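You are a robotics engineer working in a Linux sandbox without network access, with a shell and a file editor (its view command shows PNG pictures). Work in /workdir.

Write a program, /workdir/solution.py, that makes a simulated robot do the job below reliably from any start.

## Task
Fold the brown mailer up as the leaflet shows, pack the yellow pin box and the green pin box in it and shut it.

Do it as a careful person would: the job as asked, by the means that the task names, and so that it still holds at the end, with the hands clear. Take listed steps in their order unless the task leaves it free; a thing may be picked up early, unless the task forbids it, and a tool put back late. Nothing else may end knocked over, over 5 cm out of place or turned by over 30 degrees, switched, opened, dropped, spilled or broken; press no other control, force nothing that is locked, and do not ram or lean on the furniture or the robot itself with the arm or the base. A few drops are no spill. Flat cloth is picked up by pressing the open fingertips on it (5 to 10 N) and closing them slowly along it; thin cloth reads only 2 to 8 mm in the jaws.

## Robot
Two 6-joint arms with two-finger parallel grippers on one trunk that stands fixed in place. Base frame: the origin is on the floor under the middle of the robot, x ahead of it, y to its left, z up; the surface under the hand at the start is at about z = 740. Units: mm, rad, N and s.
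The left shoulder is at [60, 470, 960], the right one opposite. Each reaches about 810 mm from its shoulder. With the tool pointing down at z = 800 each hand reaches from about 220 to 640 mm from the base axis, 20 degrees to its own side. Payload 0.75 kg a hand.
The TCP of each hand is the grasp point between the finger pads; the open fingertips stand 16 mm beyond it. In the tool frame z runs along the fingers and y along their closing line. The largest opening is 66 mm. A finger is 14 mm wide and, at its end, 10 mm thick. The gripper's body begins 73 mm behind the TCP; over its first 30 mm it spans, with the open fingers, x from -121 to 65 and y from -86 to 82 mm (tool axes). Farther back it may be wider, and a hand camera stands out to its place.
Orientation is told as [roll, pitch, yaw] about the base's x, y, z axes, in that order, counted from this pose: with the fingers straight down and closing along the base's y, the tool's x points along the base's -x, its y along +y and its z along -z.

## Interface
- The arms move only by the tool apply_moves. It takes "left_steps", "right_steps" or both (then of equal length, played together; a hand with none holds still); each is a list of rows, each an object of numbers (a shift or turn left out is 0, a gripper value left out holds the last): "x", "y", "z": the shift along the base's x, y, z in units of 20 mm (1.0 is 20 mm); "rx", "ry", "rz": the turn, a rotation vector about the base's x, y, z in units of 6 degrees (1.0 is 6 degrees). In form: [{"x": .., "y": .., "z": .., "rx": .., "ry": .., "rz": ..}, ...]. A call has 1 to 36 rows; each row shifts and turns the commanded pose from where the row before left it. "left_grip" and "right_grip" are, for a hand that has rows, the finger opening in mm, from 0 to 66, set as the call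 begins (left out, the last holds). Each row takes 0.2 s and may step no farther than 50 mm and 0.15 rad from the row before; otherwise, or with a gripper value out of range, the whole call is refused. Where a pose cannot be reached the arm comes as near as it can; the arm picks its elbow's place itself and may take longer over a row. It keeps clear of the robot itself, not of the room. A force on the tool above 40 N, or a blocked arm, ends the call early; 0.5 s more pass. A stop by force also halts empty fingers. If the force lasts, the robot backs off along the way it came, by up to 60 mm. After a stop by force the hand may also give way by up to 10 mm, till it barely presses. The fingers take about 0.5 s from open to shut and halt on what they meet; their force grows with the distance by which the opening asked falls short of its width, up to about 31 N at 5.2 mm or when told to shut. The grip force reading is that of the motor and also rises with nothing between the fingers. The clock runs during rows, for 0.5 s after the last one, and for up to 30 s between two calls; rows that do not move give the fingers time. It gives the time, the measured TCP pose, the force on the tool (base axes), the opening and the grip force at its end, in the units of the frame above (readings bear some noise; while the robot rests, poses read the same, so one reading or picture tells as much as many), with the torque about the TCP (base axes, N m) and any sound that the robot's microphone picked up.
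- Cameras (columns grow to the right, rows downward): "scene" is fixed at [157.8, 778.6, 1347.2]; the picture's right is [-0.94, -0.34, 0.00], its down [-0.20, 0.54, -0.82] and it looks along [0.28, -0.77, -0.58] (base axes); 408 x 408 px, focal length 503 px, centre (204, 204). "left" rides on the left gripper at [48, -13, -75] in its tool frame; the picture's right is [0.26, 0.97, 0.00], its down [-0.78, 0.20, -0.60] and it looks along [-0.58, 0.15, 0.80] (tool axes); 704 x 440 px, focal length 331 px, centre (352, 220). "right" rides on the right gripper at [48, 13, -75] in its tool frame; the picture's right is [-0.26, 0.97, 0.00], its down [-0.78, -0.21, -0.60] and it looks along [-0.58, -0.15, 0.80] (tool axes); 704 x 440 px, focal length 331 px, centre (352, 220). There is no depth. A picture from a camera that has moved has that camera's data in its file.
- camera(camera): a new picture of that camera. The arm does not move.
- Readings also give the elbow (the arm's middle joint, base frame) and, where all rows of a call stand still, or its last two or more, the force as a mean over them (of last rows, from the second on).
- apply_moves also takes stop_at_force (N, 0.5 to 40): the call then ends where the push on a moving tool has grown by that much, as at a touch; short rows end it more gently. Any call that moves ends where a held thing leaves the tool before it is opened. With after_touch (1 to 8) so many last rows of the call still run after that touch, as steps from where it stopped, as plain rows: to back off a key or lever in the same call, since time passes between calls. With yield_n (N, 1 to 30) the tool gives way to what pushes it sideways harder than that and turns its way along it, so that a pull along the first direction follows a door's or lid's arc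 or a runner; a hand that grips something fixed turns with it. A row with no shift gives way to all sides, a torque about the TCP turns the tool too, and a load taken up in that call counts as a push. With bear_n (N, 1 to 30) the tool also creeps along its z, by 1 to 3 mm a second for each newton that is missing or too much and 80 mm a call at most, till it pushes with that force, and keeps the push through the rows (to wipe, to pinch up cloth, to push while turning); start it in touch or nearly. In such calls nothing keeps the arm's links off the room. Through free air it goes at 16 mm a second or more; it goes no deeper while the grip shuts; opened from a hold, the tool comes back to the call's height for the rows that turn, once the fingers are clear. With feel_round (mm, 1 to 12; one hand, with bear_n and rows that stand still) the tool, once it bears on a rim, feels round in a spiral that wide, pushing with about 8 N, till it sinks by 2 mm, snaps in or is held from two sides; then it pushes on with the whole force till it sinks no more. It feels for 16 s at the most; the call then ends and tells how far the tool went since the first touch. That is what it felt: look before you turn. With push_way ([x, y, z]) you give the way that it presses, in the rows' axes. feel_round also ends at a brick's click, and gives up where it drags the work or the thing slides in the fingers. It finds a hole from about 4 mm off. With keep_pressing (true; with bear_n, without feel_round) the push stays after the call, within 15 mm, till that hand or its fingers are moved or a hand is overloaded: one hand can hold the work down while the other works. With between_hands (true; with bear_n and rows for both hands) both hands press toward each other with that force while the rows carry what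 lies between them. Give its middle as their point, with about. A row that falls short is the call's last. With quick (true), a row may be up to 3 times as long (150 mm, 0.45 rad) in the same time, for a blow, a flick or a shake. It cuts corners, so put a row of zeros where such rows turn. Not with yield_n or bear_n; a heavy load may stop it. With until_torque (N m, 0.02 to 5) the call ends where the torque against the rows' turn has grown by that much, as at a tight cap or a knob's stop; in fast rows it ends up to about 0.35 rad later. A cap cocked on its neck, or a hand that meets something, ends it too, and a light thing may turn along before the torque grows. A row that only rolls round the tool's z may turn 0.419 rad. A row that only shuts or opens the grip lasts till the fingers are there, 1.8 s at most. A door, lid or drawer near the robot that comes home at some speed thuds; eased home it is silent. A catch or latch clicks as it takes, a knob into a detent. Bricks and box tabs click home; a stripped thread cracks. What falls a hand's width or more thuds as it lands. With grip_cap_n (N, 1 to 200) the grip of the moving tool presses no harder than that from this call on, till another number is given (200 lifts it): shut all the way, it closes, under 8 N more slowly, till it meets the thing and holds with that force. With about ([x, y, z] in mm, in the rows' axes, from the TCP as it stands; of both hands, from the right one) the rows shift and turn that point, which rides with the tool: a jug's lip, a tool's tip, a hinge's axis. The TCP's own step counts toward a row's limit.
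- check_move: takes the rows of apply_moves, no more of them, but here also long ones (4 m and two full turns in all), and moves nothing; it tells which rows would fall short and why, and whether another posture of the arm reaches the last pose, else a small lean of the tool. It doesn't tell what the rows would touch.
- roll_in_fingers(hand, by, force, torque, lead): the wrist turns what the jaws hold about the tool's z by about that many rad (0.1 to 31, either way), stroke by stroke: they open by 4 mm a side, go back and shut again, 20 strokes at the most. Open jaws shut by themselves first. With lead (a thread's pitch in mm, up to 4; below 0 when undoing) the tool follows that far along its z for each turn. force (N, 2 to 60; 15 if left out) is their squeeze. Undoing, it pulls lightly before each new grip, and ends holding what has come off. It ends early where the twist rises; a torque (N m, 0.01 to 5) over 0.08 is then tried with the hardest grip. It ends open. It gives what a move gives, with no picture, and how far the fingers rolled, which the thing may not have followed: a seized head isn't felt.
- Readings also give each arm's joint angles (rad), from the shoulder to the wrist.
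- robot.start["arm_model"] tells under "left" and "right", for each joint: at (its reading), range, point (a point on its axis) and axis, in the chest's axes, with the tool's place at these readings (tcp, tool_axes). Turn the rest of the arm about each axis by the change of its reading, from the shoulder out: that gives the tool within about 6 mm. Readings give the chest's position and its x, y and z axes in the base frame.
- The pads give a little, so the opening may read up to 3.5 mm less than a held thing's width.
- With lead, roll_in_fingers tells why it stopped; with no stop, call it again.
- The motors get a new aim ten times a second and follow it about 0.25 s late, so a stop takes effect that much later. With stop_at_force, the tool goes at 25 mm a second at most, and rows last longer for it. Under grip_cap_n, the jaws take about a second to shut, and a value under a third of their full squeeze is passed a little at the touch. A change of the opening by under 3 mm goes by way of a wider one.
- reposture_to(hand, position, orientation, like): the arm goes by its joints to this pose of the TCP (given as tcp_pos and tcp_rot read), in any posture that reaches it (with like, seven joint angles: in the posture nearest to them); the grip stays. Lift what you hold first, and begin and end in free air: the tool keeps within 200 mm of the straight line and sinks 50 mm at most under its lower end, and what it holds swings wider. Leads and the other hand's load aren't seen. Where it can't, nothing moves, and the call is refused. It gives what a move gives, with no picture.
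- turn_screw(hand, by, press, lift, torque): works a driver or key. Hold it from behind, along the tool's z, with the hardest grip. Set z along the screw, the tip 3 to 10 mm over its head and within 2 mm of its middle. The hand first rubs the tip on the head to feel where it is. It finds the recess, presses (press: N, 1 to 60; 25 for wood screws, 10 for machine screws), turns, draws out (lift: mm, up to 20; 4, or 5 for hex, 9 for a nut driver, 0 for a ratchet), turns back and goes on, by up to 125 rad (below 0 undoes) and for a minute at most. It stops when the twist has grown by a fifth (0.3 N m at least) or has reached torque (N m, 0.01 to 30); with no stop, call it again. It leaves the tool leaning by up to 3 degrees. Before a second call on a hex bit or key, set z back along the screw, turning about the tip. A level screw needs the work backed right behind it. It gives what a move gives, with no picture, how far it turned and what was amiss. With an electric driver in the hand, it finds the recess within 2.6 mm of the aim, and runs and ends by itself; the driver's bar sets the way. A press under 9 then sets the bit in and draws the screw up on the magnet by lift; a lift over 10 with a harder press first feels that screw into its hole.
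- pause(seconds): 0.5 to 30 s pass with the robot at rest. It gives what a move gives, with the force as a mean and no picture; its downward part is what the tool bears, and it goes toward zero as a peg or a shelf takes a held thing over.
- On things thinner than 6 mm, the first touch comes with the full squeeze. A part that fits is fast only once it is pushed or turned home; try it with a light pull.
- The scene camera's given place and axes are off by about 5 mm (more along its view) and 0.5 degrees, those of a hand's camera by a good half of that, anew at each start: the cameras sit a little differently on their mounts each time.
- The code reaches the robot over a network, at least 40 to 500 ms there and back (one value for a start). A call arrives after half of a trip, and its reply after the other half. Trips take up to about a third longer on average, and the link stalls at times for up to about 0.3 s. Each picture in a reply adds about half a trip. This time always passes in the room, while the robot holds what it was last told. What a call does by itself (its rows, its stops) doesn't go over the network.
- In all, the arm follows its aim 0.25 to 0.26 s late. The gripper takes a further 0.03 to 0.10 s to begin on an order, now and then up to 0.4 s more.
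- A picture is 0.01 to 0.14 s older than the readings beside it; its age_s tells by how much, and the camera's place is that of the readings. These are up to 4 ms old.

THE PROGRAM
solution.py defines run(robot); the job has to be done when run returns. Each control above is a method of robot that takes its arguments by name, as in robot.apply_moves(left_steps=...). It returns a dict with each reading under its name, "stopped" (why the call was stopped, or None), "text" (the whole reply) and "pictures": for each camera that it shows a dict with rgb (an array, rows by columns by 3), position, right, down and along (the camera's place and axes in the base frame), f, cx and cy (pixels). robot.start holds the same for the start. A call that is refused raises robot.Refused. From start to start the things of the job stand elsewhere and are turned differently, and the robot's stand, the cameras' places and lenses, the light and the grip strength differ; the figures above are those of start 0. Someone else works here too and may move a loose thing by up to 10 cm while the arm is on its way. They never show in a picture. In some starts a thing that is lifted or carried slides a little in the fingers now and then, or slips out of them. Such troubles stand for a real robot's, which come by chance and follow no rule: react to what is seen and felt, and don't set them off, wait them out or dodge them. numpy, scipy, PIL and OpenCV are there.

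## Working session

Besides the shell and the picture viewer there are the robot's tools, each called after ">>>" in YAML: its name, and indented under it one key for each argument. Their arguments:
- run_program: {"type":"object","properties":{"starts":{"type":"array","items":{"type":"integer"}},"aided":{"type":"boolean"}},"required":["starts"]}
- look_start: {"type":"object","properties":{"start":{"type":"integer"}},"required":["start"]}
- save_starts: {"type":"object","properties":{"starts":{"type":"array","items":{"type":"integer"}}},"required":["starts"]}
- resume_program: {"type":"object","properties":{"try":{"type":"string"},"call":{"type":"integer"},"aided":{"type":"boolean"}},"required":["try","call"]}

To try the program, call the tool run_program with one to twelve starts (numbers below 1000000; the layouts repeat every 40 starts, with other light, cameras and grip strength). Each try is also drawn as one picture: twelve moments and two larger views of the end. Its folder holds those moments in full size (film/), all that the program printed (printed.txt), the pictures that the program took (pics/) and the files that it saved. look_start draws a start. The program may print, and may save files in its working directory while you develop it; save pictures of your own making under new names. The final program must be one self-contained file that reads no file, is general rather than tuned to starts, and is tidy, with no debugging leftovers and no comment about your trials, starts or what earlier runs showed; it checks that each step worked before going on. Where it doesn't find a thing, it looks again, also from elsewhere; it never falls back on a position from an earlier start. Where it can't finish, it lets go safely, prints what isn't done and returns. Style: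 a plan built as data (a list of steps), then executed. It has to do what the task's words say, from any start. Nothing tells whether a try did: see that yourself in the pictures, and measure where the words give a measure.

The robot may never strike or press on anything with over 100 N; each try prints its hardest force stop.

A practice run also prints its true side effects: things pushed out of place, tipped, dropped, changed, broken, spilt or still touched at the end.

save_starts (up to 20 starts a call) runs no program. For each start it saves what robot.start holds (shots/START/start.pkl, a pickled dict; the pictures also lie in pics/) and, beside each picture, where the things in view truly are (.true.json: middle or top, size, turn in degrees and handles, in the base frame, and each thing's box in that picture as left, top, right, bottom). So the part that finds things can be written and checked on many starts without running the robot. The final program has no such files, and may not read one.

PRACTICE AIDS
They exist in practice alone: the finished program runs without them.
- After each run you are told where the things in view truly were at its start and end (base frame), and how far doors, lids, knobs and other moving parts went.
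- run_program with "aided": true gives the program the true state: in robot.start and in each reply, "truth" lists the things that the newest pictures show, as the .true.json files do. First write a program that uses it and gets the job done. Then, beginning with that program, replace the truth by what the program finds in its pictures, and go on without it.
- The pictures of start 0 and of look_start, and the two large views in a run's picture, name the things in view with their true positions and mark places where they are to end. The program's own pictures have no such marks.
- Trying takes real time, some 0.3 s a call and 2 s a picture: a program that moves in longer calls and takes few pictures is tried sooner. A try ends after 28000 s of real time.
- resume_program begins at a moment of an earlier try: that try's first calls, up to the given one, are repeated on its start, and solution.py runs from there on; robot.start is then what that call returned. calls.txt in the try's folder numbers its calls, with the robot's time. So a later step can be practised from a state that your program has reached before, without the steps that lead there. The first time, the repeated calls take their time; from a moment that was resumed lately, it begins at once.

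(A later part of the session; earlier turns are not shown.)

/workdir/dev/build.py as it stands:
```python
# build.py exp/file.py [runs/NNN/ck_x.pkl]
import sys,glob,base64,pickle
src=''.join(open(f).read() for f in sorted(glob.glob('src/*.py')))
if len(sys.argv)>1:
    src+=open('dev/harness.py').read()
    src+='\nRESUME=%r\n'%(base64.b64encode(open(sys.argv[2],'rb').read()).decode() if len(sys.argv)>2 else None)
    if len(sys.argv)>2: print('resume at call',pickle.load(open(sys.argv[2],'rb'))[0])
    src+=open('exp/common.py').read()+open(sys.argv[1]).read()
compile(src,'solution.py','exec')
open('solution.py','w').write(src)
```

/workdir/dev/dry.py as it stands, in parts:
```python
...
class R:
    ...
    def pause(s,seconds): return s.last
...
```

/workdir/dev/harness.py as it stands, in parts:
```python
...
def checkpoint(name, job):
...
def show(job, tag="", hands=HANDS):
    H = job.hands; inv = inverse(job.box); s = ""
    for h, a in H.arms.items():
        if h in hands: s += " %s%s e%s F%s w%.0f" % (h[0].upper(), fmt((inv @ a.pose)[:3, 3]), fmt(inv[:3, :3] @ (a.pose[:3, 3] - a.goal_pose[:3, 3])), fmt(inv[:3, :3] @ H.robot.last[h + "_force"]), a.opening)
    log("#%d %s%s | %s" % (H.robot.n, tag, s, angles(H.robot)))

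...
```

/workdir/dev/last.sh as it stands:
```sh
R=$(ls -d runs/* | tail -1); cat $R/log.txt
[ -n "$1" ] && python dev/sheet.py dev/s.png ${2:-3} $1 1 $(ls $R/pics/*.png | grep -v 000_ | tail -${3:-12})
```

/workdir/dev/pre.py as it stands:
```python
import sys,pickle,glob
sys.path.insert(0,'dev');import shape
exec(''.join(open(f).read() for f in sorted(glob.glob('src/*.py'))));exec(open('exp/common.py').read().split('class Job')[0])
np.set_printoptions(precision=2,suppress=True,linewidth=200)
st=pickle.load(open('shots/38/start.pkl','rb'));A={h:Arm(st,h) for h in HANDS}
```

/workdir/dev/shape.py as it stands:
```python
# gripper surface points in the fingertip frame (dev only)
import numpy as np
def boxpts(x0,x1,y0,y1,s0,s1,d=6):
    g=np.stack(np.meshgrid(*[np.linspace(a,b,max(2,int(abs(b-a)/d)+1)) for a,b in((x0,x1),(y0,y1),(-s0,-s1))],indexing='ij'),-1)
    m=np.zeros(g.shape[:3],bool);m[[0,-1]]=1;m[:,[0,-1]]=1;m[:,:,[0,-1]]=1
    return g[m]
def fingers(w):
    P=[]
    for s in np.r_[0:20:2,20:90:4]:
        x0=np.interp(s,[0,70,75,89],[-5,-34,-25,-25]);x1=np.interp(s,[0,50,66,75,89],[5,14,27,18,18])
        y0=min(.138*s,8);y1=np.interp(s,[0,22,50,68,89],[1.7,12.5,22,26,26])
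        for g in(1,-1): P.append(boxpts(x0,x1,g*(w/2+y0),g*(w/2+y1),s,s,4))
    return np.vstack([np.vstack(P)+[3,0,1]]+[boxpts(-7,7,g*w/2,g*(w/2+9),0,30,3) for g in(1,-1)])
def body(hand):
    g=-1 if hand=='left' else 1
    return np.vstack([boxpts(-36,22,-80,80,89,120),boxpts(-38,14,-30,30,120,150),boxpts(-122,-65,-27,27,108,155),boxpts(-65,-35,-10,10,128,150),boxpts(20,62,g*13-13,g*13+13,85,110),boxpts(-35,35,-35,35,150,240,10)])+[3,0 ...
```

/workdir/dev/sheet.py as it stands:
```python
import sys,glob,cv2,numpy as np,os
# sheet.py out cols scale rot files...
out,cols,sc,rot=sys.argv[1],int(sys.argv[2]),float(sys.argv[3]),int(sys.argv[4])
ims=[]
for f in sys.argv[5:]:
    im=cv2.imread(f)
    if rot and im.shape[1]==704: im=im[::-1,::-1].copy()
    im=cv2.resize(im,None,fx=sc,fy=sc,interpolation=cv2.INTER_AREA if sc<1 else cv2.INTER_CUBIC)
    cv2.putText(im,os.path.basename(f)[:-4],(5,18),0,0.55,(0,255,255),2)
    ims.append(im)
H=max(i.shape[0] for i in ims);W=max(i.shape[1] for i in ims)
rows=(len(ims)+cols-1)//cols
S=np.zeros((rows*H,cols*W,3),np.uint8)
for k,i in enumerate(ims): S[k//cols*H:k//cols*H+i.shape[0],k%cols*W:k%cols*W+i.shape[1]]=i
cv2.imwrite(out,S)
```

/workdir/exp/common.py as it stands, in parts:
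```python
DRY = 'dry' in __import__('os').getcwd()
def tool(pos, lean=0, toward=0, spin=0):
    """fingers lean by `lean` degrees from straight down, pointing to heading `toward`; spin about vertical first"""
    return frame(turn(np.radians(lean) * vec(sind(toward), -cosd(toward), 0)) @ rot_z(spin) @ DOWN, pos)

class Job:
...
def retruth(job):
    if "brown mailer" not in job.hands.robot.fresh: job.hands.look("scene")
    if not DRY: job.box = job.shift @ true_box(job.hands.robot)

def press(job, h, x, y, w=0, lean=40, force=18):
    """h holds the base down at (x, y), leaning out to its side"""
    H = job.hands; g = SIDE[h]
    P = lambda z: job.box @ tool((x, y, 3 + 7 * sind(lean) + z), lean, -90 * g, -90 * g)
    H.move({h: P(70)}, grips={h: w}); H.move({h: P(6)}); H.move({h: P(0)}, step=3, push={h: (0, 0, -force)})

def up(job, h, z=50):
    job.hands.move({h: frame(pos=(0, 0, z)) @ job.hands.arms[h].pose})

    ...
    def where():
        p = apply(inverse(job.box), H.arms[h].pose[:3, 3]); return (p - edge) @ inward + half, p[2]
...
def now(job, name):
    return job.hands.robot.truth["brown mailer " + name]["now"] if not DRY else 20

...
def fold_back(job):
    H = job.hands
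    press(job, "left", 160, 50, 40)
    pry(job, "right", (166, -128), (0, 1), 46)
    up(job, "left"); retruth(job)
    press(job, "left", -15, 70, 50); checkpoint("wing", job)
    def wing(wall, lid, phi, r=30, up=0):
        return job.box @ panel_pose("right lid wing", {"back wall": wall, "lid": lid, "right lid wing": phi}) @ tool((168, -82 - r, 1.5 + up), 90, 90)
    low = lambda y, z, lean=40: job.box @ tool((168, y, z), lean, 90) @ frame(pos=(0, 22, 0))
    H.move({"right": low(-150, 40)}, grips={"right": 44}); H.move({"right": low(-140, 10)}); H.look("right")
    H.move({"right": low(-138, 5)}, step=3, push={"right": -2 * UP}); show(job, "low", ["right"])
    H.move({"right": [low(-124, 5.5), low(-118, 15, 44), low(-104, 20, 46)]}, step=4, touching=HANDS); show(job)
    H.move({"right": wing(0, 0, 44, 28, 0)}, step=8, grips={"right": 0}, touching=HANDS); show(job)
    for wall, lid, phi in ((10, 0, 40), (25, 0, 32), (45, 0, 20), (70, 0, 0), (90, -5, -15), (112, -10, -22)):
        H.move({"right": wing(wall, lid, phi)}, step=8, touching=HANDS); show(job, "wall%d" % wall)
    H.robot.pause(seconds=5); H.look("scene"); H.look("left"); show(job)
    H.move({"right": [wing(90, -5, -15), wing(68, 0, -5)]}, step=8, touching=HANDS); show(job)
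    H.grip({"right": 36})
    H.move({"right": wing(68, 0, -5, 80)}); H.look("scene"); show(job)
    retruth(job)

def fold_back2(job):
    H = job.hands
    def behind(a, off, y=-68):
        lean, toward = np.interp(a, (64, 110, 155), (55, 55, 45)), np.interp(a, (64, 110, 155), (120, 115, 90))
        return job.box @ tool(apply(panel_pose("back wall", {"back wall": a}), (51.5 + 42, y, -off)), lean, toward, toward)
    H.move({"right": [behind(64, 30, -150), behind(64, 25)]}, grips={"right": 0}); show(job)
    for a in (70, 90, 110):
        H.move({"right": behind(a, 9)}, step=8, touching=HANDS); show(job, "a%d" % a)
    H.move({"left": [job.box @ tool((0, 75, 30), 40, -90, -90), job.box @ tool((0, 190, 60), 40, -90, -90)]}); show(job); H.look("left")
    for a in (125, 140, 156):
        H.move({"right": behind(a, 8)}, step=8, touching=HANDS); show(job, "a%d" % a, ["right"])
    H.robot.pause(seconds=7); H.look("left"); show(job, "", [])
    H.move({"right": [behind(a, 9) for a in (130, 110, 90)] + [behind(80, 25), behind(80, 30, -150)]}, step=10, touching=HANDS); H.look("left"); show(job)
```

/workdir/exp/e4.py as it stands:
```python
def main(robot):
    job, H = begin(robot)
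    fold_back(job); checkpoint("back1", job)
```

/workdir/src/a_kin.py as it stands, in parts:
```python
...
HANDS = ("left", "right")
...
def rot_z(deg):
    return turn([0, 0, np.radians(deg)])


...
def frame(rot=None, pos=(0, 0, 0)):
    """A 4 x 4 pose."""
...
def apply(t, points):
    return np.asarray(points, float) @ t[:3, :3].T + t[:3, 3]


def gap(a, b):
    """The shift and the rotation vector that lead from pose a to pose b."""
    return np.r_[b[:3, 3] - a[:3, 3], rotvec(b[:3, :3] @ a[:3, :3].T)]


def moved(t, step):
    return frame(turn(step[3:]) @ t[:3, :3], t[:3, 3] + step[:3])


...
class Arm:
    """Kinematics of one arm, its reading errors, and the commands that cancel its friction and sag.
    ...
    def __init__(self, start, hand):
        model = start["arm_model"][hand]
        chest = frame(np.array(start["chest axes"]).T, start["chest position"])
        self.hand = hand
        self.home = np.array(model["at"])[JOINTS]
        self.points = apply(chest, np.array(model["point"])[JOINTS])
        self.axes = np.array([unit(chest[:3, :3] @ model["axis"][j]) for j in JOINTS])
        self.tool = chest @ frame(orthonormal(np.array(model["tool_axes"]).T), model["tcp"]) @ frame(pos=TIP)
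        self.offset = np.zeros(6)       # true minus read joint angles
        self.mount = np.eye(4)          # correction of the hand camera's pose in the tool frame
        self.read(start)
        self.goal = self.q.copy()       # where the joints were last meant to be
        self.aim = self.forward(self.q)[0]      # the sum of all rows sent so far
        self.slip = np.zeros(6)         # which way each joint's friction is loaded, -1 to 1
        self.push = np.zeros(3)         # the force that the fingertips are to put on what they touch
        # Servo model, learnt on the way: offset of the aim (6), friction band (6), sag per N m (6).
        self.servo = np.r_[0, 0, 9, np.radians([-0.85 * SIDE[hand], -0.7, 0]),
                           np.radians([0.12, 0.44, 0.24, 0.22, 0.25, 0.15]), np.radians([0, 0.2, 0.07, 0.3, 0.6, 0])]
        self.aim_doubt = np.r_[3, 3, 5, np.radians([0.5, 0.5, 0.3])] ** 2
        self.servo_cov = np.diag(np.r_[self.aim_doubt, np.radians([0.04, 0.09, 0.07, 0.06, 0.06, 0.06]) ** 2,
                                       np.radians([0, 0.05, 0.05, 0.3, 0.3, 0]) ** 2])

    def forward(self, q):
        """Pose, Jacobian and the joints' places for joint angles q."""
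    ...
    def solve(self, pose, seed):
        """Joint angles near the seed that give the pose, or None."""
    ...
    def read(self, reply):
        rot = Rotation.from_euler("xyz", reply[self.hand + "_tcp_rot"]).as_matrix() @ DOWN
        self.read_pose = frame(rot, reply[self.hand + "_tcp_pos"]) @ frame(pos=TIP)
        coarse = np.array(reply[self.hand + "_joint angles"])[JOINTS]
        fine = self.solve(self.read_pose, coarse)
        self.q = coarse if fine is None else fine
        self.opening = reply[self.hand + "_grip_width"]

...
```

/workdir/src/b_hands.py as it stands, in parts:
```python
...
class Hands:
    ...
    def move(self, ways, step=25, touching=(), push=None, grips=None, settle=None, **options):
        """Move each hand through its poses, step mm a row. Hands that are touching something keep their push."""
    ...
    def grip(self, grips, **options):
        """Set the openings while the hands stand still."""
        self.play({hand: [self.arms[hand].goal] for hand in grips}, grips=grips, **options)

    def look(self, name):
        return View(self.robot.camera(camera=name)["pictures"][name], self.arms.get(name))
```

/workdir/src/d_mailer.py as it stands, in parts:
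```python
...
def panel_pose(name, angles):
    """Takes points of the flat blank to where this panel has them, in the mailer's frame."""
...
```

```bash
cd /workdir && cat >> src/d_mailer.py <<'E'


def panel_table():
    """Each panel's corners in the flat blank."""
    def mirrored(half):
        return half + [(x, -y) for x, y in half[::-1]]

    table = {"base": mirrored([(-51.5, 93.2), (51.5, 93.2)]),
             "front wall": mirrored([(-106.3, 89.8), (-51.5, 89.8)]),
             "back wall": mirrored([(51.5, 89.8), (106.3, 89.8)]),
             "lid": mirrored([(106.3, 82), (206.1, 82)]),
             "tuck flap": mirrored([(206.1, 77.5), (236, 77.5), (244.8, 75), (251.6, 69), (255.8, 60.4)])}
    ear = [(53, 89.8), (53, 134), (56, 137.2), (88.3, 137.2), (103, 112), (104.3, 89.8)]
    sided = {"back ear": ear, "front ear": [(-x, y) for x, y in ear[::-1]],
             "lid wing": [(110, 82), (116.8, 100.7), (129, 112.9), (151.7, 128.1), (184.2, 128.1), (200.1, 82)],
             "outer wall": [(-51.5, 93.2), (-51.5, 148.2), (51.5, 148.2), (51.5, 93.2)],
             "wall top": [(-48.9, 148.2), (-48.6, 155.2), (48.6, 155.2), (48.9, 148.2)],
             "inner wall": [(-48.6, 155.2), (-45.8, 208.1), (45.8, 208.1), (48.6, 155.2)]}
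    for name, corners in sided.items():
        table["left " + name] = corners
        table["right " + name] = [(x, -y) for x, y in corners[::-1]]
    return {name: np.array(corners, float) for name, corners in table.items()}


PANELS = panel_table()
E
cat >> dev/shape.py <<'E'
def panel_dist(G,P,name,angles):
    q=G['apply'](G['inverse'](G['panel_pose'](name,angles)),P);c=G['PANELS'][name];e=np.roll(c,-1,0)-c
    n=np.c_[-e[:,1],e[:,0]]/np.linalg.norm(e,axis=1)[:,None]
    if ((c.mean(0)-c)*n).sum(1)[0]>0: n=-n
    d=((q[:,None,:2]-c)*n).sum(2).max(1);dz=abs(q[:,2]-1.5)-1.5
    return np.where((d<0)&(dz<0),np.maximum(d,dz),np.hypot(np.maximum(d,0),np.maximum(dz,0)))
LONG={"F":"front wall","B":"back wall","L":"lid","T":"tuck flap"}
for h in('left','right'):
    for k,n in dict(fe='front ear',be='back ear',o='outer wall',t='wall top',i='inner wall',w='lid wing').items(): LONG[h[0]+k]=h+' '+n
def ang(**k): return {LONG[a]:v for a,v in k.items()}
def clear(G,h,T,w,angles,lim=6,skip=()):
    """T in mailer frame; returns panels nearer than lim: name:(fingers, body)"""
    F=G['apply'](T,fingers(w));B=G['apply'](T,body(h));out={}
    for k,n in list(LONG.items())+[('base','base')]:
        if k in skip: continue
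        a,b=panel_dist(G,F,n,angles).min(),panel_dist(G,B,n,angles).min()
        if a<lim: out[k]=round(a)
        if b<lim: out[k+'^']=round(b)
    if min(F[:,2].min()+2,B[:,2].min()-8)<0: out['table']=(round(F[:,2].min()),round(B[:,2].min()))
    return out
E
cat >> dev/pre.py <<'E'
ang=shape.ang
def clear(*a,**k): return shape.clear(globals(),*a,**k)
def chain(h,box,poses,seed=None):
    """follow poses (mailer frame) from home; list of joint vectors or None"""
    a=A[h];q=a.home.copy() if seed is None else seed;last=a.forward(q)[0];out=[]
    for T in poses:
        g=gap(last,box@T);n=int(max(np.linalg.norm(g[:3])/30,np.linalg.norm(g[3:])/.12))+1;r=q
        for s in np.arange(1,n+1)/n:
            r2=a.solve(moved(last,g*s),r)
            if r2 is None or abs(r2-r).max()>.7: r=None;break
            r=r2
        out.append(r)
        if r is not None: q,last=r,box@T
    return out
def margin(h,q):
    if q is None: return 'X'
    m=np.minimum(q-Arm.LOWER,Arm.UPPER-q);j=m.argmin();return 'j%d:%.2f'%(j,m[j])
def BOX(x,y,hd=0): return frame(rot_z(hd),(x,y,740))
E
cat > /tmp/t.py <<'E'
exec(open('dev/pre.py').read())
def wing(wall, lid, phi, r=30): return panel_pose("right lid wing", ang(B=wall,L=lid,rw=phi)) @ tool((168, -82 - r, 1.5), 90, 90)
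for bx in((315,-20),(315,30),(350,0)):
  for phi in (-10,-25):
    seq=[(0,0,44),(25,0,32),(45,0,20),(70,-5,0),(90,-15,phi),(110,-30,phi),(130,-40,phi),(145,-45,phi),(157,-45,phi),(157,-55,phi)]
    print(bx,phi,[margin('right',q) for q in chain('right',BOX(*bx),[wing(*s) for s in seq])])
for s in seq: print(s,wing(*s)[:3,3],clear('right',wing(*s),3,ang(B=s[0],L=s[1],rw=s[2]),skip=['rw']),clear('left',tool((-27,96,8.5),52,-90,-90),24,ang(B=s[0],L=s[1]),skip=['base','lo']),clear('left',tool((-20,55,7.5),40,-90,-90),40,ang(B=s[0],L=s[1]),skip=['base','lo']))
print([margin('left',q) for q in chain('left',BOX(315,-20),[tool((-27,96,8.5),52,-90,-90)])])
E
python /tmp/t.py
```

```text
(315, -20) -10 ['j1:0.38', 'j1:0.52', 'j1:0.50', 'j1:0.38', 'j1:0.35', 'j5:0.34', 'j5:0.09', 'j5:-0.14', 'j5:-0.42', 'j5:-0.22']
(315, -20) -25 ['j1:0.38', 'j1:0.52', 'j1:0.50', 'j1:0.38', 'j1:0.21', 'j1:0.26', 'j5:0.28', 'j5:0.08', 'j5:-0.16', 'j5:0.01']
(315, 30) -10 ['j1:0.33', 'j1:0.48', 'j1:0.47', 'j1:0.35', 'j1:0.32', 'j1:0.36', 'j5:0.14', 'j5:-0.09', 'j5:-0.36', 'j5:-0.16']
(315, 30) -25 ['j1:0.33', 'j1:0.48', 'j1:0.47', 'j1:0.35', 'j1:0.17', 'j1:0.23', 'j1:0.29', 'j5:0.14', 'j5:-0.09', 'j5:0.07']
(350, 0) -10 ['j1:0.28', 'j1:0.45', 'j1:0.44', 'j1:0.32', 'j1:0.29', 'j1:0.33', 'j5:0.20', 'j5:-0.03', 'j5:-0.30', 'j5:-0.10']
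(350, 0) -25 ['j1:0.28', 'j1:0.45', 'j1:0.44', 'j1:0.32', 'j1:0.13', 'j1:0.19', 'j1:0.26', 'j5:0.19', 'j5:-0.05', 'j5:0.13']
(0, 0, 44) [ 168.   -103.58   22.34] {} {'lfe': 5, 'li^': 6} {'F': 3}
(25, 0, 32) [ 150.37 -107.44   65.14] {} {'lfe': 5, 'li^': 6} {'F': 3}
(45, 0, 20) [ 126.62 -110.19   91.13] {} {'lfe': 5, 'li^': 6} {'F': 3}
(70, -5, 0) [  96.32 -112.    108.91] {} {'lfe': 5, 'li^': 6} {'F': 3}
(90, -15, -25) [  79.72 -109.19  112.62] {} {'lfe': 5, 'li^': 6} {'F': 3, 'L^': 4, 'lw^': -1}
(110, -30, -25) [  55.96 -109.19  111.56] {} {'lfe': 5, 'li^': 6} {'F': 3, 'L^': 4, 'lw^': -1}
(130, -40, -25) [  28.95 -109.19  105.18] {} {'lfe': 5, 'li^': 6} {'F': 3, 'B': -1, 'L': -1, 'L^': 4, 'lbe': -1, 'lw': -1, 'lw^': -1}
(145, -45, -25) [   8.38 -109.19   95.9 ] {} {'lfe': 5, 'li^': 6, 'lw': 4} {'F': 3, 'B': -1, 'L': -1, 'L^': -1, 'T^': -1, 'lbe': -1, 'lw': -1, 'lw^': -1}
(157, -45, -25) [ -10.3  -109.19   84.87] {} {'lfe': 5, 'li^': 6, 'lw': 0} {'F': 3, 'B': -1, 'L': -1, 'L^': 4, 'T^': -1, 'lbe': 2, 'lw': 2, 'lw^': -1}
(157, -55, -25) [   0.63 -109.19   85.9 ] {} {'lfe': 5, 'li^': 6, 'lw': -1} {'F': 3, 'B': -1, 'L': -1, 'L^': 4, 'T^': -1, 'lbe': 2, 'lw': 2, 'lw^': -1}
['j5:0.16']
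```

```bash
cd /workdir && python - <<'E'
import pickle
st=pickle.load(open('shots/38/start.pkl','rb'));print(st['arm_model']['right']['range'])
s=open('exp/common.py').read()
a=s.index('    for wall, lid, phi');b=s.index('def fold_back2')
s=s[:a]+'''    H.move({"right": [wing(*s) for s in ((10, 0, 40), (25, 0, 32), (45, 0, 20), (75, -8, 0))]}, step=8, touching=HANDS); show(job, "75")
    up(job, "left", 20); retruth(job); press(job, "left", -27, 94, 24, 50, z=30); show(job)
    for s in ((95, -18, -20), (115, -30, -28), (135, -42, -28), (152, -50, -28)):
        H.move({"right": wing(*s)}, step=8, touching=HANDS); show(job, "wall%d" % s[0])
    H.robot.pause(seconds=7); H.look("scene"); H.look("left"); show(job)
    H.move({"right": [wing(130, -40, -25), wing(110, -32, -20), wing(88, -27, -10)]}, step=8, touching=HANDS); show(job)
    H.grip({"right": 36})
    H.move({"right": wing(88, -27, -10, 80)}); H.look("scene"); show(job)
    retruth(job)

'''
s=s.replace("lean=40, force=18)","lean=40, force=18, z=70)").replace("H.move({h: P(70)}, grips={h: w})","H.move({h: P(z)}, grips={h: w})")
s=s.replace('press(job, "left", -15, 70, 50)','press(job, "left", -20, 55, 36)')
open('exp/common.py','w').write(s)
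E
python dev/build.py exp/e4.py runs/026_start38/ck_slid.pkl && python dev/dry.py 38
```

```text
[[-3.05433, 3.05433], [-1.81514, 1.22173], [0.0, 0.0], [0.03491, 3.10669], [-3.05433, 3.05433], [-1.8326, 2.19911], [-3.05433, 3.05433]]
resume at call 16
dry ok, time 51
```

>>> resume_program:
  try: "runs/026_start38"
  call: 16
  aided: true

```text
start 38: the program ran to its end; ended at 87 s after 36 calls; force stops 0; side effects: pin mailer left side is still touched; picture: runs/028_start38/film.png
truly, at the start (base frame, mm): brown mailer middle [343.0, 13.0, 741.0], turned -92.0 degrees; yellow pin box middle [388.0, 283.0, 748.0], turned -130.0 degrees; brown mailer inside top [347.0, 12.0, 743.0], turned -92.0 degrees; green pin box middle [416.0, -288.0, 748.0], turned 139.0 degrees; brown mailer left outer wall middle [347.0, 133.0, 741.0], turned to -0.0 degrees (shut 90.0, open 0.0); brown mailer left wall top middle [348.0, 164.0, 741.0], turned to -0.0 degrees (shut 90.0, open 0.0); brown mailer left front ear middle [269.0, 127.0, 741.0], turned to -0.0 degrees (shut 90.0, open 0.0); brown mailer left inner wall middle [349.0, 194.0, 741.0], turned to -0.0 degrees (shut 90.0, open 0.0); brown mailer left back ear middle [424.0, 123.0, 741.0], turned to 0.0 degrees (shut 90.0, open 0.0); brown mailer front wall middle [265.0, 15.0, 741.0], turned to 0.0 degrees (shut 90.0, open 0.0); brown mailer back wall middle [423.0, 10.0, 741.0], turned to -0.0 degrees (shut 90.0, open 0.0); brown mailer left lid wing middle [503.0, 110.0, 741.0], turned to 0.0 degrees (shut 90.0, open 0.0); brown mailer right wall top middle [339.0, -139.0, 741.0], turned to -0.0 degrees (shut 90.0, open 0.0); brown mailer right outer wall middle [340.0, -108.0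, 741.0], turned to -0.0 degrees (shut 90.0, open 0.0); brown mailer right inner wall middle [338.0, -169.0, 741.0], turned to -0.0 degrees (shut 90.0, open 0.0); brown mailer right back ear middle [418.0, -102.0, 741.0], turned to 0.0 degrees (shut 90.0, open 0.0)
truly, at the end (base frame, mm): brown mailer middle [296.0, -28.0, 742.0], turned -94.0 degrees; yellow pin box middle [388.0, 283.0, 748.0], turned -130.0 degrees; brown mailer inside top [300.0, -28.0, 743.0], turned -94.0 degrees; brown mailer left outer wall middle [305.0, 93.0, 741.0], turned to 0.1 degrees (shut 90.0, open 0.0); brown mailer left front ear middle [227.0, 90.0, 743.0], turned to 1.2 degrees (shut 90.0, open 0.0); brown mailer left wall top middle [307.0, 124.0, 742.0], turned to 0.9 degrees (shut 90.0, open 0.0); brown mailer right lid wing middle [396.0, -137.0, 831.0], turned to -7.2 degrees (shut 90.0, open 0.0); brown mailer left inner wall middle [309.0, 154.0, 742.0], turned to -0.0 degrees (shut 90.0, open 0.0); brown mailer left back ear middle [369.0, 80.0, 764.0], turned to 0.0 degrees (shut 90.0, open 0.0); brown mailer right back ear middle [353.0, -144.0, 764.0], turned to 0.0 degrees (shut 90.0, open 0.0); brown mailer front wall middle [218.0, -22.0, 742.0], turned to 1.3 degrees (shut 90.0, open 0.0); brown mailer back wall middle [361.0, -32.0, 766.0], turned to 59.8 degrees (shut 90.0, open 0.0); brown mailer left lid wing middle [409.0, 67.0, 832.0], turned to 0.2 degrees (shut 90.0, open 0.0); brown mailer right inner wall middle [283.0, -209.0, 742.0], turned to -0.0 degrees (shut 90.0, open 0.0); brown mailer lid middle [401.0, -35.0, 832.0], turned to -1.3 degrees (shut 90.0, open 0.0); brown mailer right outer wall middle [288.0, -148.0, 742.0], turned to -0.1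 degrees (shut 90.0, open 0.0)
truly, parts that move: brown mailer left outer wall turns from 90 (shut) to 0 (open) degrees: -0 at the start, -0 to 2.7 on the way, 0.1 at the end; brown mailer left wall top turns from 90 (shut) to 0 (open) degrees: -0 at the start, -0 to 0.9 on the way, 0.9 at the end; brown mailer left front ear turns from 90 (shut) to 0 (open) degrees: -0 at the start, -0 to 2.5 on the way, 1.2 at the end; brown mailer left inner wall turns from 90 (shut) to 0 (open) degrees: -0 at the start, -0 to -0 on the way, -0 at the end; brown mailer left back ear turns from 90 (shut) to 0 (open) degrees: 0 at the start, -0.6 to 0.1 on the way, 0 at the end; brown mailer front wall turns from 90 (shut) to 0 (open) degrees: 0 at the start, 0 to 2.6 on the way, 1.3 at the end; brown mailer back wall turns from 90 (shut) to 0 (open) degrees: -0 at the start, -0 to 109.5 on the way, 59.8 at the end; brown mailer left lid wing turns from 90 (shut) to 0 (open) degrees: 0 at the start, 0 to 0.2 on the way, 0.2 at the end
```

```bash
cd /workdir && sh dev/last.sh
```

```text
#24 edge d-0.4 -0.4 floor -1.3 -1.3 R(165,-138,-1) e(-1,-1,1) F(15,7,5) w0 | M=(319,-18,742)/-89/0
#25 pry R(168,-117,38) e(2,4,5) F(-18,-18,2) w0 | rw=54 M=(321,-20,742)/-88/0
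#26 pried R(167,-124,65) e(1,2,2) F(-2,-1,-9) w0 | rw=24 M=(321,-20,742)/-88/0
== checkpoint wing call 30 time 47.3
#34 low R(168,-121,19) e(0,1,-0) F(-10,-6,6) w44 | rw=24 M=(321,-23,741)/-88/0
#35  L(-21,53,8) e(-1,-2,1) F(-9,10,20) w36 R(168,-91,33) e(0,-2,-3) F(-14,-9,6) w45 | rw=44 M=(321,-23,741)/-88/0
#36  L(-21,53,8) e(-1,-2,1) F(-6,5,16) w36 R(167,-102,21) e(-1,0,-0) F(5,1,5) w2 | B=2 L=3 rw=44 M=(322,-23,741)/-88/0
#37 75 L(-22,51,8) e(-2,-4,1) F(-5,3,16) w36 R(91,-115,108) e(1,-3,-4) F(-9,-3,4) w2 | B=66 L=2 rw=-1 M=(318,-25,743)/-90/1
#41  L(-28,93,8) e(-1,-1,0) F(5,-5,14) w24 R(102,-105,110) e(-2,0,-2) F(-7,-2,4) w2 | F=1 B=58 L=8 lfe=2 lo=3 rw=-3 M=(304,-26,746)/-90/3
#42 wall95 L(-29,93,8) e(-2,-1,-0) F(4,-5,14) w24 R(73,-111,114) e(3,-1,0) F(-10,-5,9) w2 | F=1 B=69 L=8 lfe=2 lo=2 rw=-26 M=(295,-29,745)/-95/2
#43 wall115 L(-29,93,8) e(-2,-1,-0) F(3,-5,15) w24 R(54,-112,114) e(6,-3,2) F(-1,-4,-1) w2 | F=1 B=80 L=5 lfe=1 rw=-34 M=(294,-29,742)/-95/0
#44 wall135 L(-29,93,8) e(-2,-1,-0) F(2,-2,14) w24 R(33,-110,115) e(9,-1,12) F(15,0,-1) w2 | F=1 B=94 lfe=1 rw=-34 M=(294,-29,741)/-95/0
#45 wall152 L(-29,93,8) e(-2,-1,-0) F(2,-2,14) w24 R(10,-107,113) e(6,2,22) F(9,-3,11) w2 | F=1 B=108 L=-5 lfe=1 rw=-34 M=(294,-29,741)/-95/0
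#48  L(-29,93,8) e(-2,-1,-0) F(2,-1,14) w24 R(10,-107,113) e(6,2,22) F(3,-3,12) w2 | F=1 B=110 L=-6 lfe=1 rw=-34 M=(294,-28,741)/-95/0
#49  L(-30,93,8) e(-3,-1,-0) F(0,-1,14) w24 R(88,-111,108) e(0,0,1) F(9,4,-14) w2 | F=1 B=65 L=-1 lfe=2 lo=3 rw=-17 M=(296,-28,746)/-94/3
#52  L(-30,93,8) e(-3,-1,-0) F(0,-1,13) w24 R(94,-161,104) e(-1,0,0) F(5,2,3) w36 | F=1 B=60 L=-1 lfe=1 rw=-7 M=(296,-28,742)/-94/0
== checkpoint back1 call 52 time 86.1
```

```bash
cd /workdir && cat > /tmp/t.py <<'E'
exec(open('dev/pre.py').read())
PAD=np.array([[x,y,0] for x in(-7,7) for y in(-9.5,9.5)])
def touch(name,angles,spot,R,off=0):
    T=panel_pose(name,angles);n=T[:3,2];c=PAD@R.T;k=(c@n).argmax()
    return frame(R,apply(T,(*spot,-off))-c[k])
for lean,tw in((55,100),(55,115),(58,125),(45,115)):
  print(lean,tw)
  seq=[(a,touch('back wall',ang(B=a),(51.5+r,-70),tool((0,0,0),lean,tw,tw)[:3,:3],off)) for a,r,off in((46,44,12),(46,46,0),(60,46,0),(80,45,0),(100,43,0),(125,41,0),(155,40,0))]
  for bx in((315,-20),(390,0)): print('  ',[margin('right',q) for q in chain('right',BOX(*bx),[s[1] for s in seq])])
  for a,T in seq: print('   ',a,clear('right',T,0,ang(B=a),skip=['B']))
for a in(90,110,125,140,155): print(a,[clear('left',tool((x,y,8.5),l,-90,-90),66,ang(B=a),skip=['base','lo','F','lfe']) for x,y,l in((-35,85,50),(-40,80,54))])
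E
python /tmp/t.py
```

```text
55 100
   ['j1:0.36', 'j1:0.40', 'j1:0.44', 'j1:0.47', 'j1:0.52', 'j5:0.50', 'j5:0.41']
   ['j1:0.19', 'j1:0.23', 'j1:0.27', 'j1:0.31', 'j1:0.36', 'j1:0.38', 'j1:0.36']
    46 {'L': 3, 'rbe': 1, 'rw': -1, 'rw^': -1}
    46 {'L': -1, 'rbe': -1, 'rw': -1, 'rw^': -1}
    60 {'L': 0, 'rbe': -1, 'rw': -1, 'rw^': 0}
    80 {'L': 0, 'rbe': -1, 'rw': -1, 'rw^': 1}
    100 {'L': 1, 'rbe': 2, 'rw': 0, 'rw^': 0}
    125 {'rbe': 5, 'rw^': 5}
    155 {}
55 115
   ['j1:0.26', 'j1:0.30', 'j1:0.34', 'j1:0.38', 'j1:0.41', 'j1:0.44', 'j1:0.42']
   ['j1:0.03', 'j1:0.08', 'j1:0.12', 'j1:0.18', 'j1:0.22', 'j1:0.27', 'j1:0.26']
    46 {'L': 5, 'rw': -1, 'rw^': -1}
    46 {'L': -1, 'rbe': 2, 'rw': -1, 'rw^': -1}
    60 {'L': -1, 'rbe': 3, 'rw': -1, 'rw^': 0}
    80 {'L': 2, 'rbe': 5, 'rw': -1, 'rw^': 0}
    100 {}
    125 {'L': 5}
    155 {}
58 125
   ['j1:0.16', 'j1:0.20', 'j1:0.24', 'j1:0.28', 'j1:0.31', 'j1:0.35', 'j1:0.34']
   ['j1:-0.20', 'j1:-0.11', 'j1:-0.04', 'j1:0.04', 'j1:0.09', 'j1:0.15', 'j1:0.15']
    46 {'rw': -1, 'rw^': -1, 'table': (11, 7)}
    46 {'L': -1, 'rbe': 4, 'rw': -1, 'rw^': -1}
    60 {'L': 0, 'rbe': 5, 'rw': -1, 'rw^': -1}
    80 {'L': 4, 'rw': 2}
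    100 {}
    125 {'L': 4}
    155 {}
45 115
   ['j1:0.33', 'j1:0.37', 'j1:0.40', 'j1:0.45', 'j1:0.47', 'j1:0.50', 'j1:0.49']
   ['j1:0.09', 'j1:0.14', 'j1:0.18', 'j1:0.24', 'j1:0.28', 'j1:0.32', 'j1:0.32']
    46 {'L': 1, 'rbe': 6, 'rw': -1, 'rw^': -1}
    46 {'L': -1, 'L^': 3, 'T^': 4, 'rbe': 3, 'rw': -1, 'rw^': -1}
    60 {'L': -1, 'rbe': 3, 'rw': -1, 'rw^': -1}
    80 {'L': 0, 'T^': -1, 'rbe': 5, 'rw': -1, 'rw^': -1}
    100 {'L': 6, 'rw': 5, 'rw^': 0}
    125 {'L': 4}
    155 {}
90 [{}, {'li^': 2, 'table': (1, 5)}]
110 [{'lw': 3, 'lw^': 6}, {'li^': 2, 'lw': 6, 'table': (1, 5)}]
125 [{'lbe': 3, 'lw': -1, 'lw^': 3}, {'li^': 2, 'lw': -1, 'lw^': 4, 'table': (1, 5)}]
140 [{'B': 5, 'lbe': -1, 'lw': 1, 'lw^': 4}, {'B': 4, 'lbe': 0, 'li^': 2, 'lw': -1, 'lw^': 4, 'table': (1, 5)}]
155 [{'B': 0, 'L': 6, 'lbe': -1, 'lw': 0}, {'B': -1, 'L': 4, 'lbe': -1, 'li^': 2, 'lw': -1, 'table': (1, 5)}]
```

```bash
cd /workdir && cat >> dev/pre.py <<'E'
PAD=np.array([[x,y,0] for x in(-7,7) for y in(-9.5,9.5)])
def touch(name,angles,spot,R,off=0,side=-1):
    T=panel_pose(name,angles);n=-side*T[:3,2];c=PAD@R.T;k=(c@n).argmax()
    return frame(R,apply(T,(*spot,1.5+side*(1.5+off)))-c[k])
def mind(h,T,w,angles,names):
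    P=np.vstack([apply(T,shape.fingers(w)),apply(T,shape.body(h))]);G=globals()
    return {k:shape.panel_dist(G,P,shape.LONG[k],angles).min() for k in names}
def tablegap(h,T): return apply(T,shape.body(h))[:,2].min()
E
cat > /tmp/t.py <<'E'
exec(open('dev/pre.py').read())
for a in (52,62,75,90,105,125,140,155):
  res=[]
  for lean in(45,52,58,64,70):
   for tw in(85,95,105,115,125):
    for sp in(-25,0,25):
     for r in(42,50):
      R=tool((0,0,0),lean,tw,tw+sp)[:3,:3]
      T=touch('back wall',ang(B=a),(51.5+r,-76),R)
      tg=tablegap('right',T)
      if tg<9: continue
      d=min(min(mind('right',T,0,ang(B=a,rw=p),['rw']).values()) for p in(12,16,20));e=mind('right',T,0,ang(B=a),['T','rbe'])
      res.append((round(min(d,e['T'],e['rbe']+4)),lean,tw,sp,r,round(tg)))
  res.sort(reverse=True);print(a,res[:5])
E
python /tmp/t.py
```

```text
52 [(2, 58, 85, -25, 42, 19), (-1, 64, 125, 25, 50, 12), (-1, 64, 125, 0, 50, 12), (-1, 64, 125, -25, 50, 15), (-1, 64, 115, 25, 50, 12)]
62 [(3, 64, 125, 25, 42, 10), (2, 64, 125, 25, 50, 17), (2, 64, 125, -25, 50, 20), (2, 64, 125, -25, 42, 12), (1, 64, 95, 0, 42, 10)]
75 [(8, 64, 125, 25, 42, 14), (7, 64, 125, -25, 42, 16), (6, 64, 125, 0, 42, 14), (5, 70, 125, 0, 50, 10), (5, 70, 125, -25, 50, 13)]
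90 [(11, 64, 125, 0, 42, 16), (10, 64, 125, 25, 42, 15), (10, 58, 125, 25, 42, 27), (9, 58, 125, 0, 42, 27), (8, 64, 115, 25, 42, 15)]
105 [(11, 64, 125, 25, 42, 14), (11, 58, 125, 25, 42, 26), (11, 52, 125, 25, 42, 37), (11, 52, 125, 0, 42, 37), (10, 64, 125, 0, 42, 15)]
125 [(12, 58, 125, 25, 42, 20), (12, 52, 125, 25, 42, 32), (12, 52, 115, 25, 42, 32), (12, 45, 125, 25, 42, 45), (12, 45, 115, 25, 42, 45)]
140 [(11, 64, 125, -25, 42, 16), (11, 58, 125, -25, 42, 26), (11, 52, 125, -25, 42, 37), (11, 52, 115, -25, 42, 37), (11, 45, 125, -25, 42, 49)]
155 [(12, 52, 125, -25, 42, 28), (12, 45, 125, -25, 42, 40), (12, 45, 115, -25, 42, 40), (11, 58, 125, -25, 42, 17), (11, 52, 115, 0, 42, 27)]
```

```bash
cd /workdir && python - <<'E'
s=open('exp/common.py').read()
a=s.index('    H.move({"right": [wing(*s) for s in ((10');
s=s[:a]+'''    for part in (((10, 0, 40), (25, 0, 32), (45, 0, 20), (70, 0, 0)), ((90, 0, -15),), ((110, 0, -26),)):
        H.move({"right": [wing(*s) for s in part]}, step=8, touching=HANDS); show(job, "wall%d" % part[-1][0])
    H.robot.pause(seconds=5); H.look("left"); show(job)
    H.move({"right": [wing(90, 0, -15), wing(64, 0, -5)]}, step=8, touching=HANDS); show(job)
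    H.grip({"right": 30})
    H.move({"right": wing(64, 0, -5, 70)}); H.look("scene"); show(job)
    retruth(job)

PAD = np.array([[x, y, 0] for x in (-7, 7) for y in (-9.5, 9.5)])
def touch(name, angles, spot, R, off=0, side=-1):
    T = panel_pose(name, angles); n = -side * T[:3, 2]; c = PAD @ R.T; k = (c @ n).argmax()
    return frame(R, apply(T, (*spot, 1.5 + side * (1.5 + off))) - c[k])

def fold_back2(job):
    H = job.hands
    def behind(a, off=0, y=-76):
        lean, toward = np.interp(a, (64, 110, 155), (61, 58, 50)), np.interp(a, (64, 110, 155), (121, 121, 112))
        r = np.interp(a, (64, 120, 155), (47, 42, 40))
        return job.box @ touch("back wall", {"back wall": a}, (51.5 + r, y), tool((0, 0, 0), lean, toward, toward)[:3, :3], off)
    a0 = now(job, "back wall") if not DRY else 62
    H.move({"right": behind(a0, 14, -160)}, grips={"right": 0}); H.move({"right": behind(a0, 8)}, step=10); show(job)
    for part in ((70, 90), (105, 120)):
        H.move({"right": [behind(a) for a in part]}, step=6, touching=HANDS); show(job, "a%d" % part[-1])
    H.move({"left": [frame(pos=(0, 8, 12)) @ H.arms["left"].pose, job.box @ tool((-35, 190, 60), 50, -90, -90)]}); H.look("left"); show(job)
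    for a in (138, 156):
        H.move({"right": behind(a)}, step=6, touching=HANDS); show(job, "a%d" % a, ["right"])
    H.robot.pause(seconds=7); H.look("left"); show(job, "", [])
    H.move({"right": [behind(a) for a in (130, 110, 90)] + [behind(85, 12), behind(85, 20, -150)]}, step=10, touching=HANDS); H.look("left"); show(job)
'''
s=s.replace('press(job, "left", -20, 55, 36)','press(job, "left", -35, 78, 66, 50, 24)')
open('exp/common.py','w').write(s)
E
cat >> exp/e4.py <<'E'
    fold_back2(job); checkpoint("back", job)
E
python dev/build.py exp/e4.py runs/026_start38/ck_slid.pkl && python dev/dry.py 38
```

```text
resume at call 16
dry ok, time 61
```

>>> resume_program:
  try: "runs/026_start38"
  call: 16
  aided: true

```text
start 38: the program ran to its end; ended at 104 s after 41 calls; force stops 0; side effects: none; picture: runs/029_start38/film.png
truly, at the start (base frame, mm): brown mailer middle [343.0, 13.0, 741.0], turned -92.0 degrees; yellow pin box middle [388.0, 283.0, 748.0], turned -130.0 degrees; brown mailer inside top [347.0, 12.0, 743.0], turned -92.0 degrees; green pin box middle [416.0, -288.0, 748.0], turned 139.0 degrees; brown mailer left outer wall middle [347.0, 133.0, 741.0], turned to -0.0 degrees (shut 90.0, open 0.0); brown mailer left wall top middle [348.0, 164.0, 741.0], turned to -0.0 degrees (shut 90.0, open 0.0); brown mailer left front ear middle [269.0, 127.0, 741.0], turned to -0.0 degrees (shut 90.0, open 0.0); brown mailer left inner wall middle [349.0, 194.0, 741.0], turned to -0.0 degrees (shut 90.0, open 0.0); brown mailer left back ear middle [424.0, 123.0, 741.0], turned to 0.0 degrees (shut 90.0, open 0.0); brown mailer front wall middle [265.0, 15.0, 741.0], turned to 0.0 degrees (shut 90.0, open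 0.0); brown mailer back wall middle [423.0, 10.0, 741.0], turned to -0.0 degrees (shut 90.0, open 0.0); brown mailer left lid wing middle [503.0, 110.0, 741.0], turned to 0.0 degrees (shut 90.0, open 0.0); brown mailer right wall top middle [339.0, -139.0, 741.0], turned to -0.0 degrees (shut 90.0, open 0.0); brown mailer right outer wall middle [340.0, -108.0, 741.0], turned to -0.0 degrees (shut 90.0, open 0.0); brown mailer right inner wall middle [338.0, -169.0, 741.0], turned to -0.0 degrees (shut 90.0, open 0.0); brown mailer right back ear middle [418.0, -102.0, 741.0], turned to 0.0 degrees (shut 90.0, open 0.0)
truly, at the end (base frame, mm): brown mailer middle [267.0, 24.0, 741.0], turned -122.0 degrees; yellow pin box middle [388.0, 283.0, 748.0], turned -130.0 degrees; brown mailer inside top [270.0, 22.0, 743.0], turned -122.0 degrees; brown mailer left front ear middle [261.0, 160.0, 742.0], turned to 1.2 degrees (shut 90.0, open 0.0); brown mailer left wall top middle [348.0, 152.0, 742.0], turned to 0.2 degrees (shut 90.0, open 0.0); brown mailer left outer wall middle [331.0, 126.0, 742.0], turned to 0.3 degrees (shut 90.0, open 0.0); brown mailer left inner wall middle [364.0, 178.0, 742.0], turned to -0.0 degrees (shut 90.0, open 0.0); brown mailer right lid wing middle [315.0, -127.0, 821.0], turned to -0.5 degrees (shut 90.0, open 0.0); brown mailer left back ear middle [385.0, 83.0, 761.0], turned to 0.6 degrees (shut 90.0, open 0.0); brown mailer tuck flap middle [409.0, -65.0, 877.0], turned to 0.2 degrees (shut 90.0, open 0.0); brown mailer lid middle [369.0, -40.0, 821.0], turned to 0.5 degrees (shut 90.0, open 0.0); brown mailer front wall middle [200.0, 66.0, 742.0], turned to 0.4 degrees (shut 90.0, open 0.0); brown mailer right back ear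 middle [265.0, -108.0, 761.0], turned to 0.0 degrees (shut 90.0, open 0.0); brown mailer left lid wing middle [423.0, 46.0, 822.0], turned to 0.3 degrees (shut 90.0, open 0.0); brown mailer back wall middle [326.0, -13.0, 762.0], turned to 49.1 degrees (shut 90.0, open 0.0); brown mailer right outer wall middle [203.0, -79.0, 742.0], turned to 0.1 degrees (shut 90.0, open 0.0)
truly, parts that move: brown mailer left outer wall turns from 90 (shut) to 0 (open) degrees: -0 at the start, -0 to 1.4 on the way, 0.3 at the end; brown mailer left wall top turns from 90 (shut) to 0 (open) degrees: -0 at the start, -0 to 0.2 on the way, 0.2 at the end; brown mailer left front ear turns from 90 (shut) to 0 (open) degrees: -0 at the start, -0 to 1.4 on the way, 1.2 at the end; brown mailer left inner wall turns from 90 (shut) to 0 (open) degrees: -0 at the start, -0 to -0 on the way, -0 at the end; brown mailer left back ear turns from 90 (shut) to 0 (open) degrees: 0 at the start, 0 to 0.6 on the way, 0.6 at the end; brown mailer front wall turns from 90 (shut) to 0 (open) degrees: 0 at the start, 0 to 1.6 on the way, 0.4 at the end; brown mailer back wall turns from 90 (shut) to 0 (open) degrees: -0 at the start, -0 to 105.1 on the way, 49.1 at the end; brown mailer left lid wing turns from 90 (shut) to 0 (open) degrees: 0 at the start, 0 to 0.3 on the way, 0.3 at the end
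```

```bash
cd /workdir && sh dev/last.sh
```

```text
#24 edge d-0.2 -0.3 floor -0.9 -1.2 R(166,-138,-1) e(0,-1,0) F(16,8,4) w0 | M=(319,-18,742)/-89/0
#25 pry R(169,-117,39) e(3,5,6) F(-18,-19,3) w0 | rw=56 M=(321,-20,742)/-89/0
#26 pried R(168,-123,66) e(2,2,2) F(0,0,-9) w0 | rw=24 M=(321,-20,742)/-89/0
== checkpoint wing call 30 time 47.4
#34 low R(169,-121,19) e(1,0,-0) F(-1,-3,8) w44 | rw=24 M=(319,-25,741)/-91/0
#35  L(-37,75,8) e(-2,-3,-1) F(-9,9,26) w65 R(171,-92,33) e(3,-3,-2) F(-14,-11,5) w45 | B=2 rw=44 M=(321,-25,741)/-90/0
#36  L(-36,75,7) e(-1,-3,-1) F(-6,6,22) w66 R(170,-103,20) e(2,-1,-1) F(5,1,4) w3 | B=3 L=4 lfe=1 rw=44 M=(322,-27,742)/-90/0
#37 wall70 L(-36,74,8) e(-1,-4,-1) F(-5,2,20) w66 R(94,-112,112) e(3,0,1) F(-9,-3,8) w2 | F=2 B=59 L=10 lfe=1 lo=1 rw=-3 M=(317,-28,743)/-92/2
#38 wall90 L(-36,74,7) e(-1,-4,-1) F(-3,2,19) w66 R(62,-110,120) e(2,1,2) F(-4,0,1) w2 | B=77 L=10 lfe=1 rw=-18 M=(317,-29,741)/-92/0
#39 wall110 L(-36,74,7) e(-1,-4,-1) F(-4,2,20) w66 R(27,-106,121) e(3,3,5) F(12,5,-6) w3 | B=93 L=13 lfe=1 rw=-30 M=(317,-29,741)/-92/0
#41  L(-36,74,7) e(-1,-4,-1) F(-3,1,19) w66 R(27,-106,121) e(3,3,5) F(9,4,-5) w3 | B=93 L=13 lfe=1 rw=-30 M=(317,-29,741)/-92/0
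#42  L(-35,73,7) e(0,-5,-1) F(-2,1,17) w66 R(104,-112,105) e(-1,0,0) F(-13,-6,9) w2 | B=60 L=3 lfe=1 rw=-8 M=(318,-28,742)/-92/0
#45  L(-35,73,7) e(0,-5,-1) F(-1,1,20) w66 R(107,-150,104) e(-2,1,0) F(13,4,-14) w30 | B=49 lfe=1 M=(318,-28,742)/-92/0
== checkpoint back1 call 45 time 76.3
#47  L(-39,79,7) e(1,-5,-1) F(-1,1,18) w66 R(101,-76,23) e(2,-2,-1) F(-14,-10,8) w0 | B=54 lfe=1 rw=9 M=(318,-28,742)/-92/0
#48 a90 L(-39,79,8) e(0,-5,-1) F(-1,0,18) w66 R(67,-74,40) e(4,0,0) F(18,8,-12) w0 | B=82 lfe=1 rw=8 M=(317,-28,742)/-92/1
#49 a120 L(-39,79,8) e(0,-5,-1) F(-2,-1,18) w66 R(46,-72,45) e(8,-4,0) F(19,5,-12) w0 | B=105 lfe=1 lo=1 rw=2 M=(316,-29,744)/-93/1
#51  L(-35,187,59) e(0,-3,-1) F(8,-6,-11) w66 R(40,-68,45) e(2,0,0) F(13,7,-10) w0 | B=57 lfe=1 rw=2 M=(276,-5,741)/-112/0
#52 a138 R(30,-68,37) e(1,0,1) F(13,8,-10) w0 | B=51 lfe=1 M=(269,12,742)/-119/0
#53 a156 R(23,-66,25) e(0,2,0) F(12,7,-10) w0 | B=49 lfe=1 M=(267,23,741)/-122/0
#55  | B=49 lfe=1 M=(267,24,741)/-122/0
#57  L(-36,189,61) e(-1,-1,1) F(3,-3,-7) w66 R(87,-147,39) e(0,1,1) F(13,7,-11) w0 | B=49 lfe=1 M=(267,24,741)/-122/0
== checkpoint back call 57 time 103.1
```

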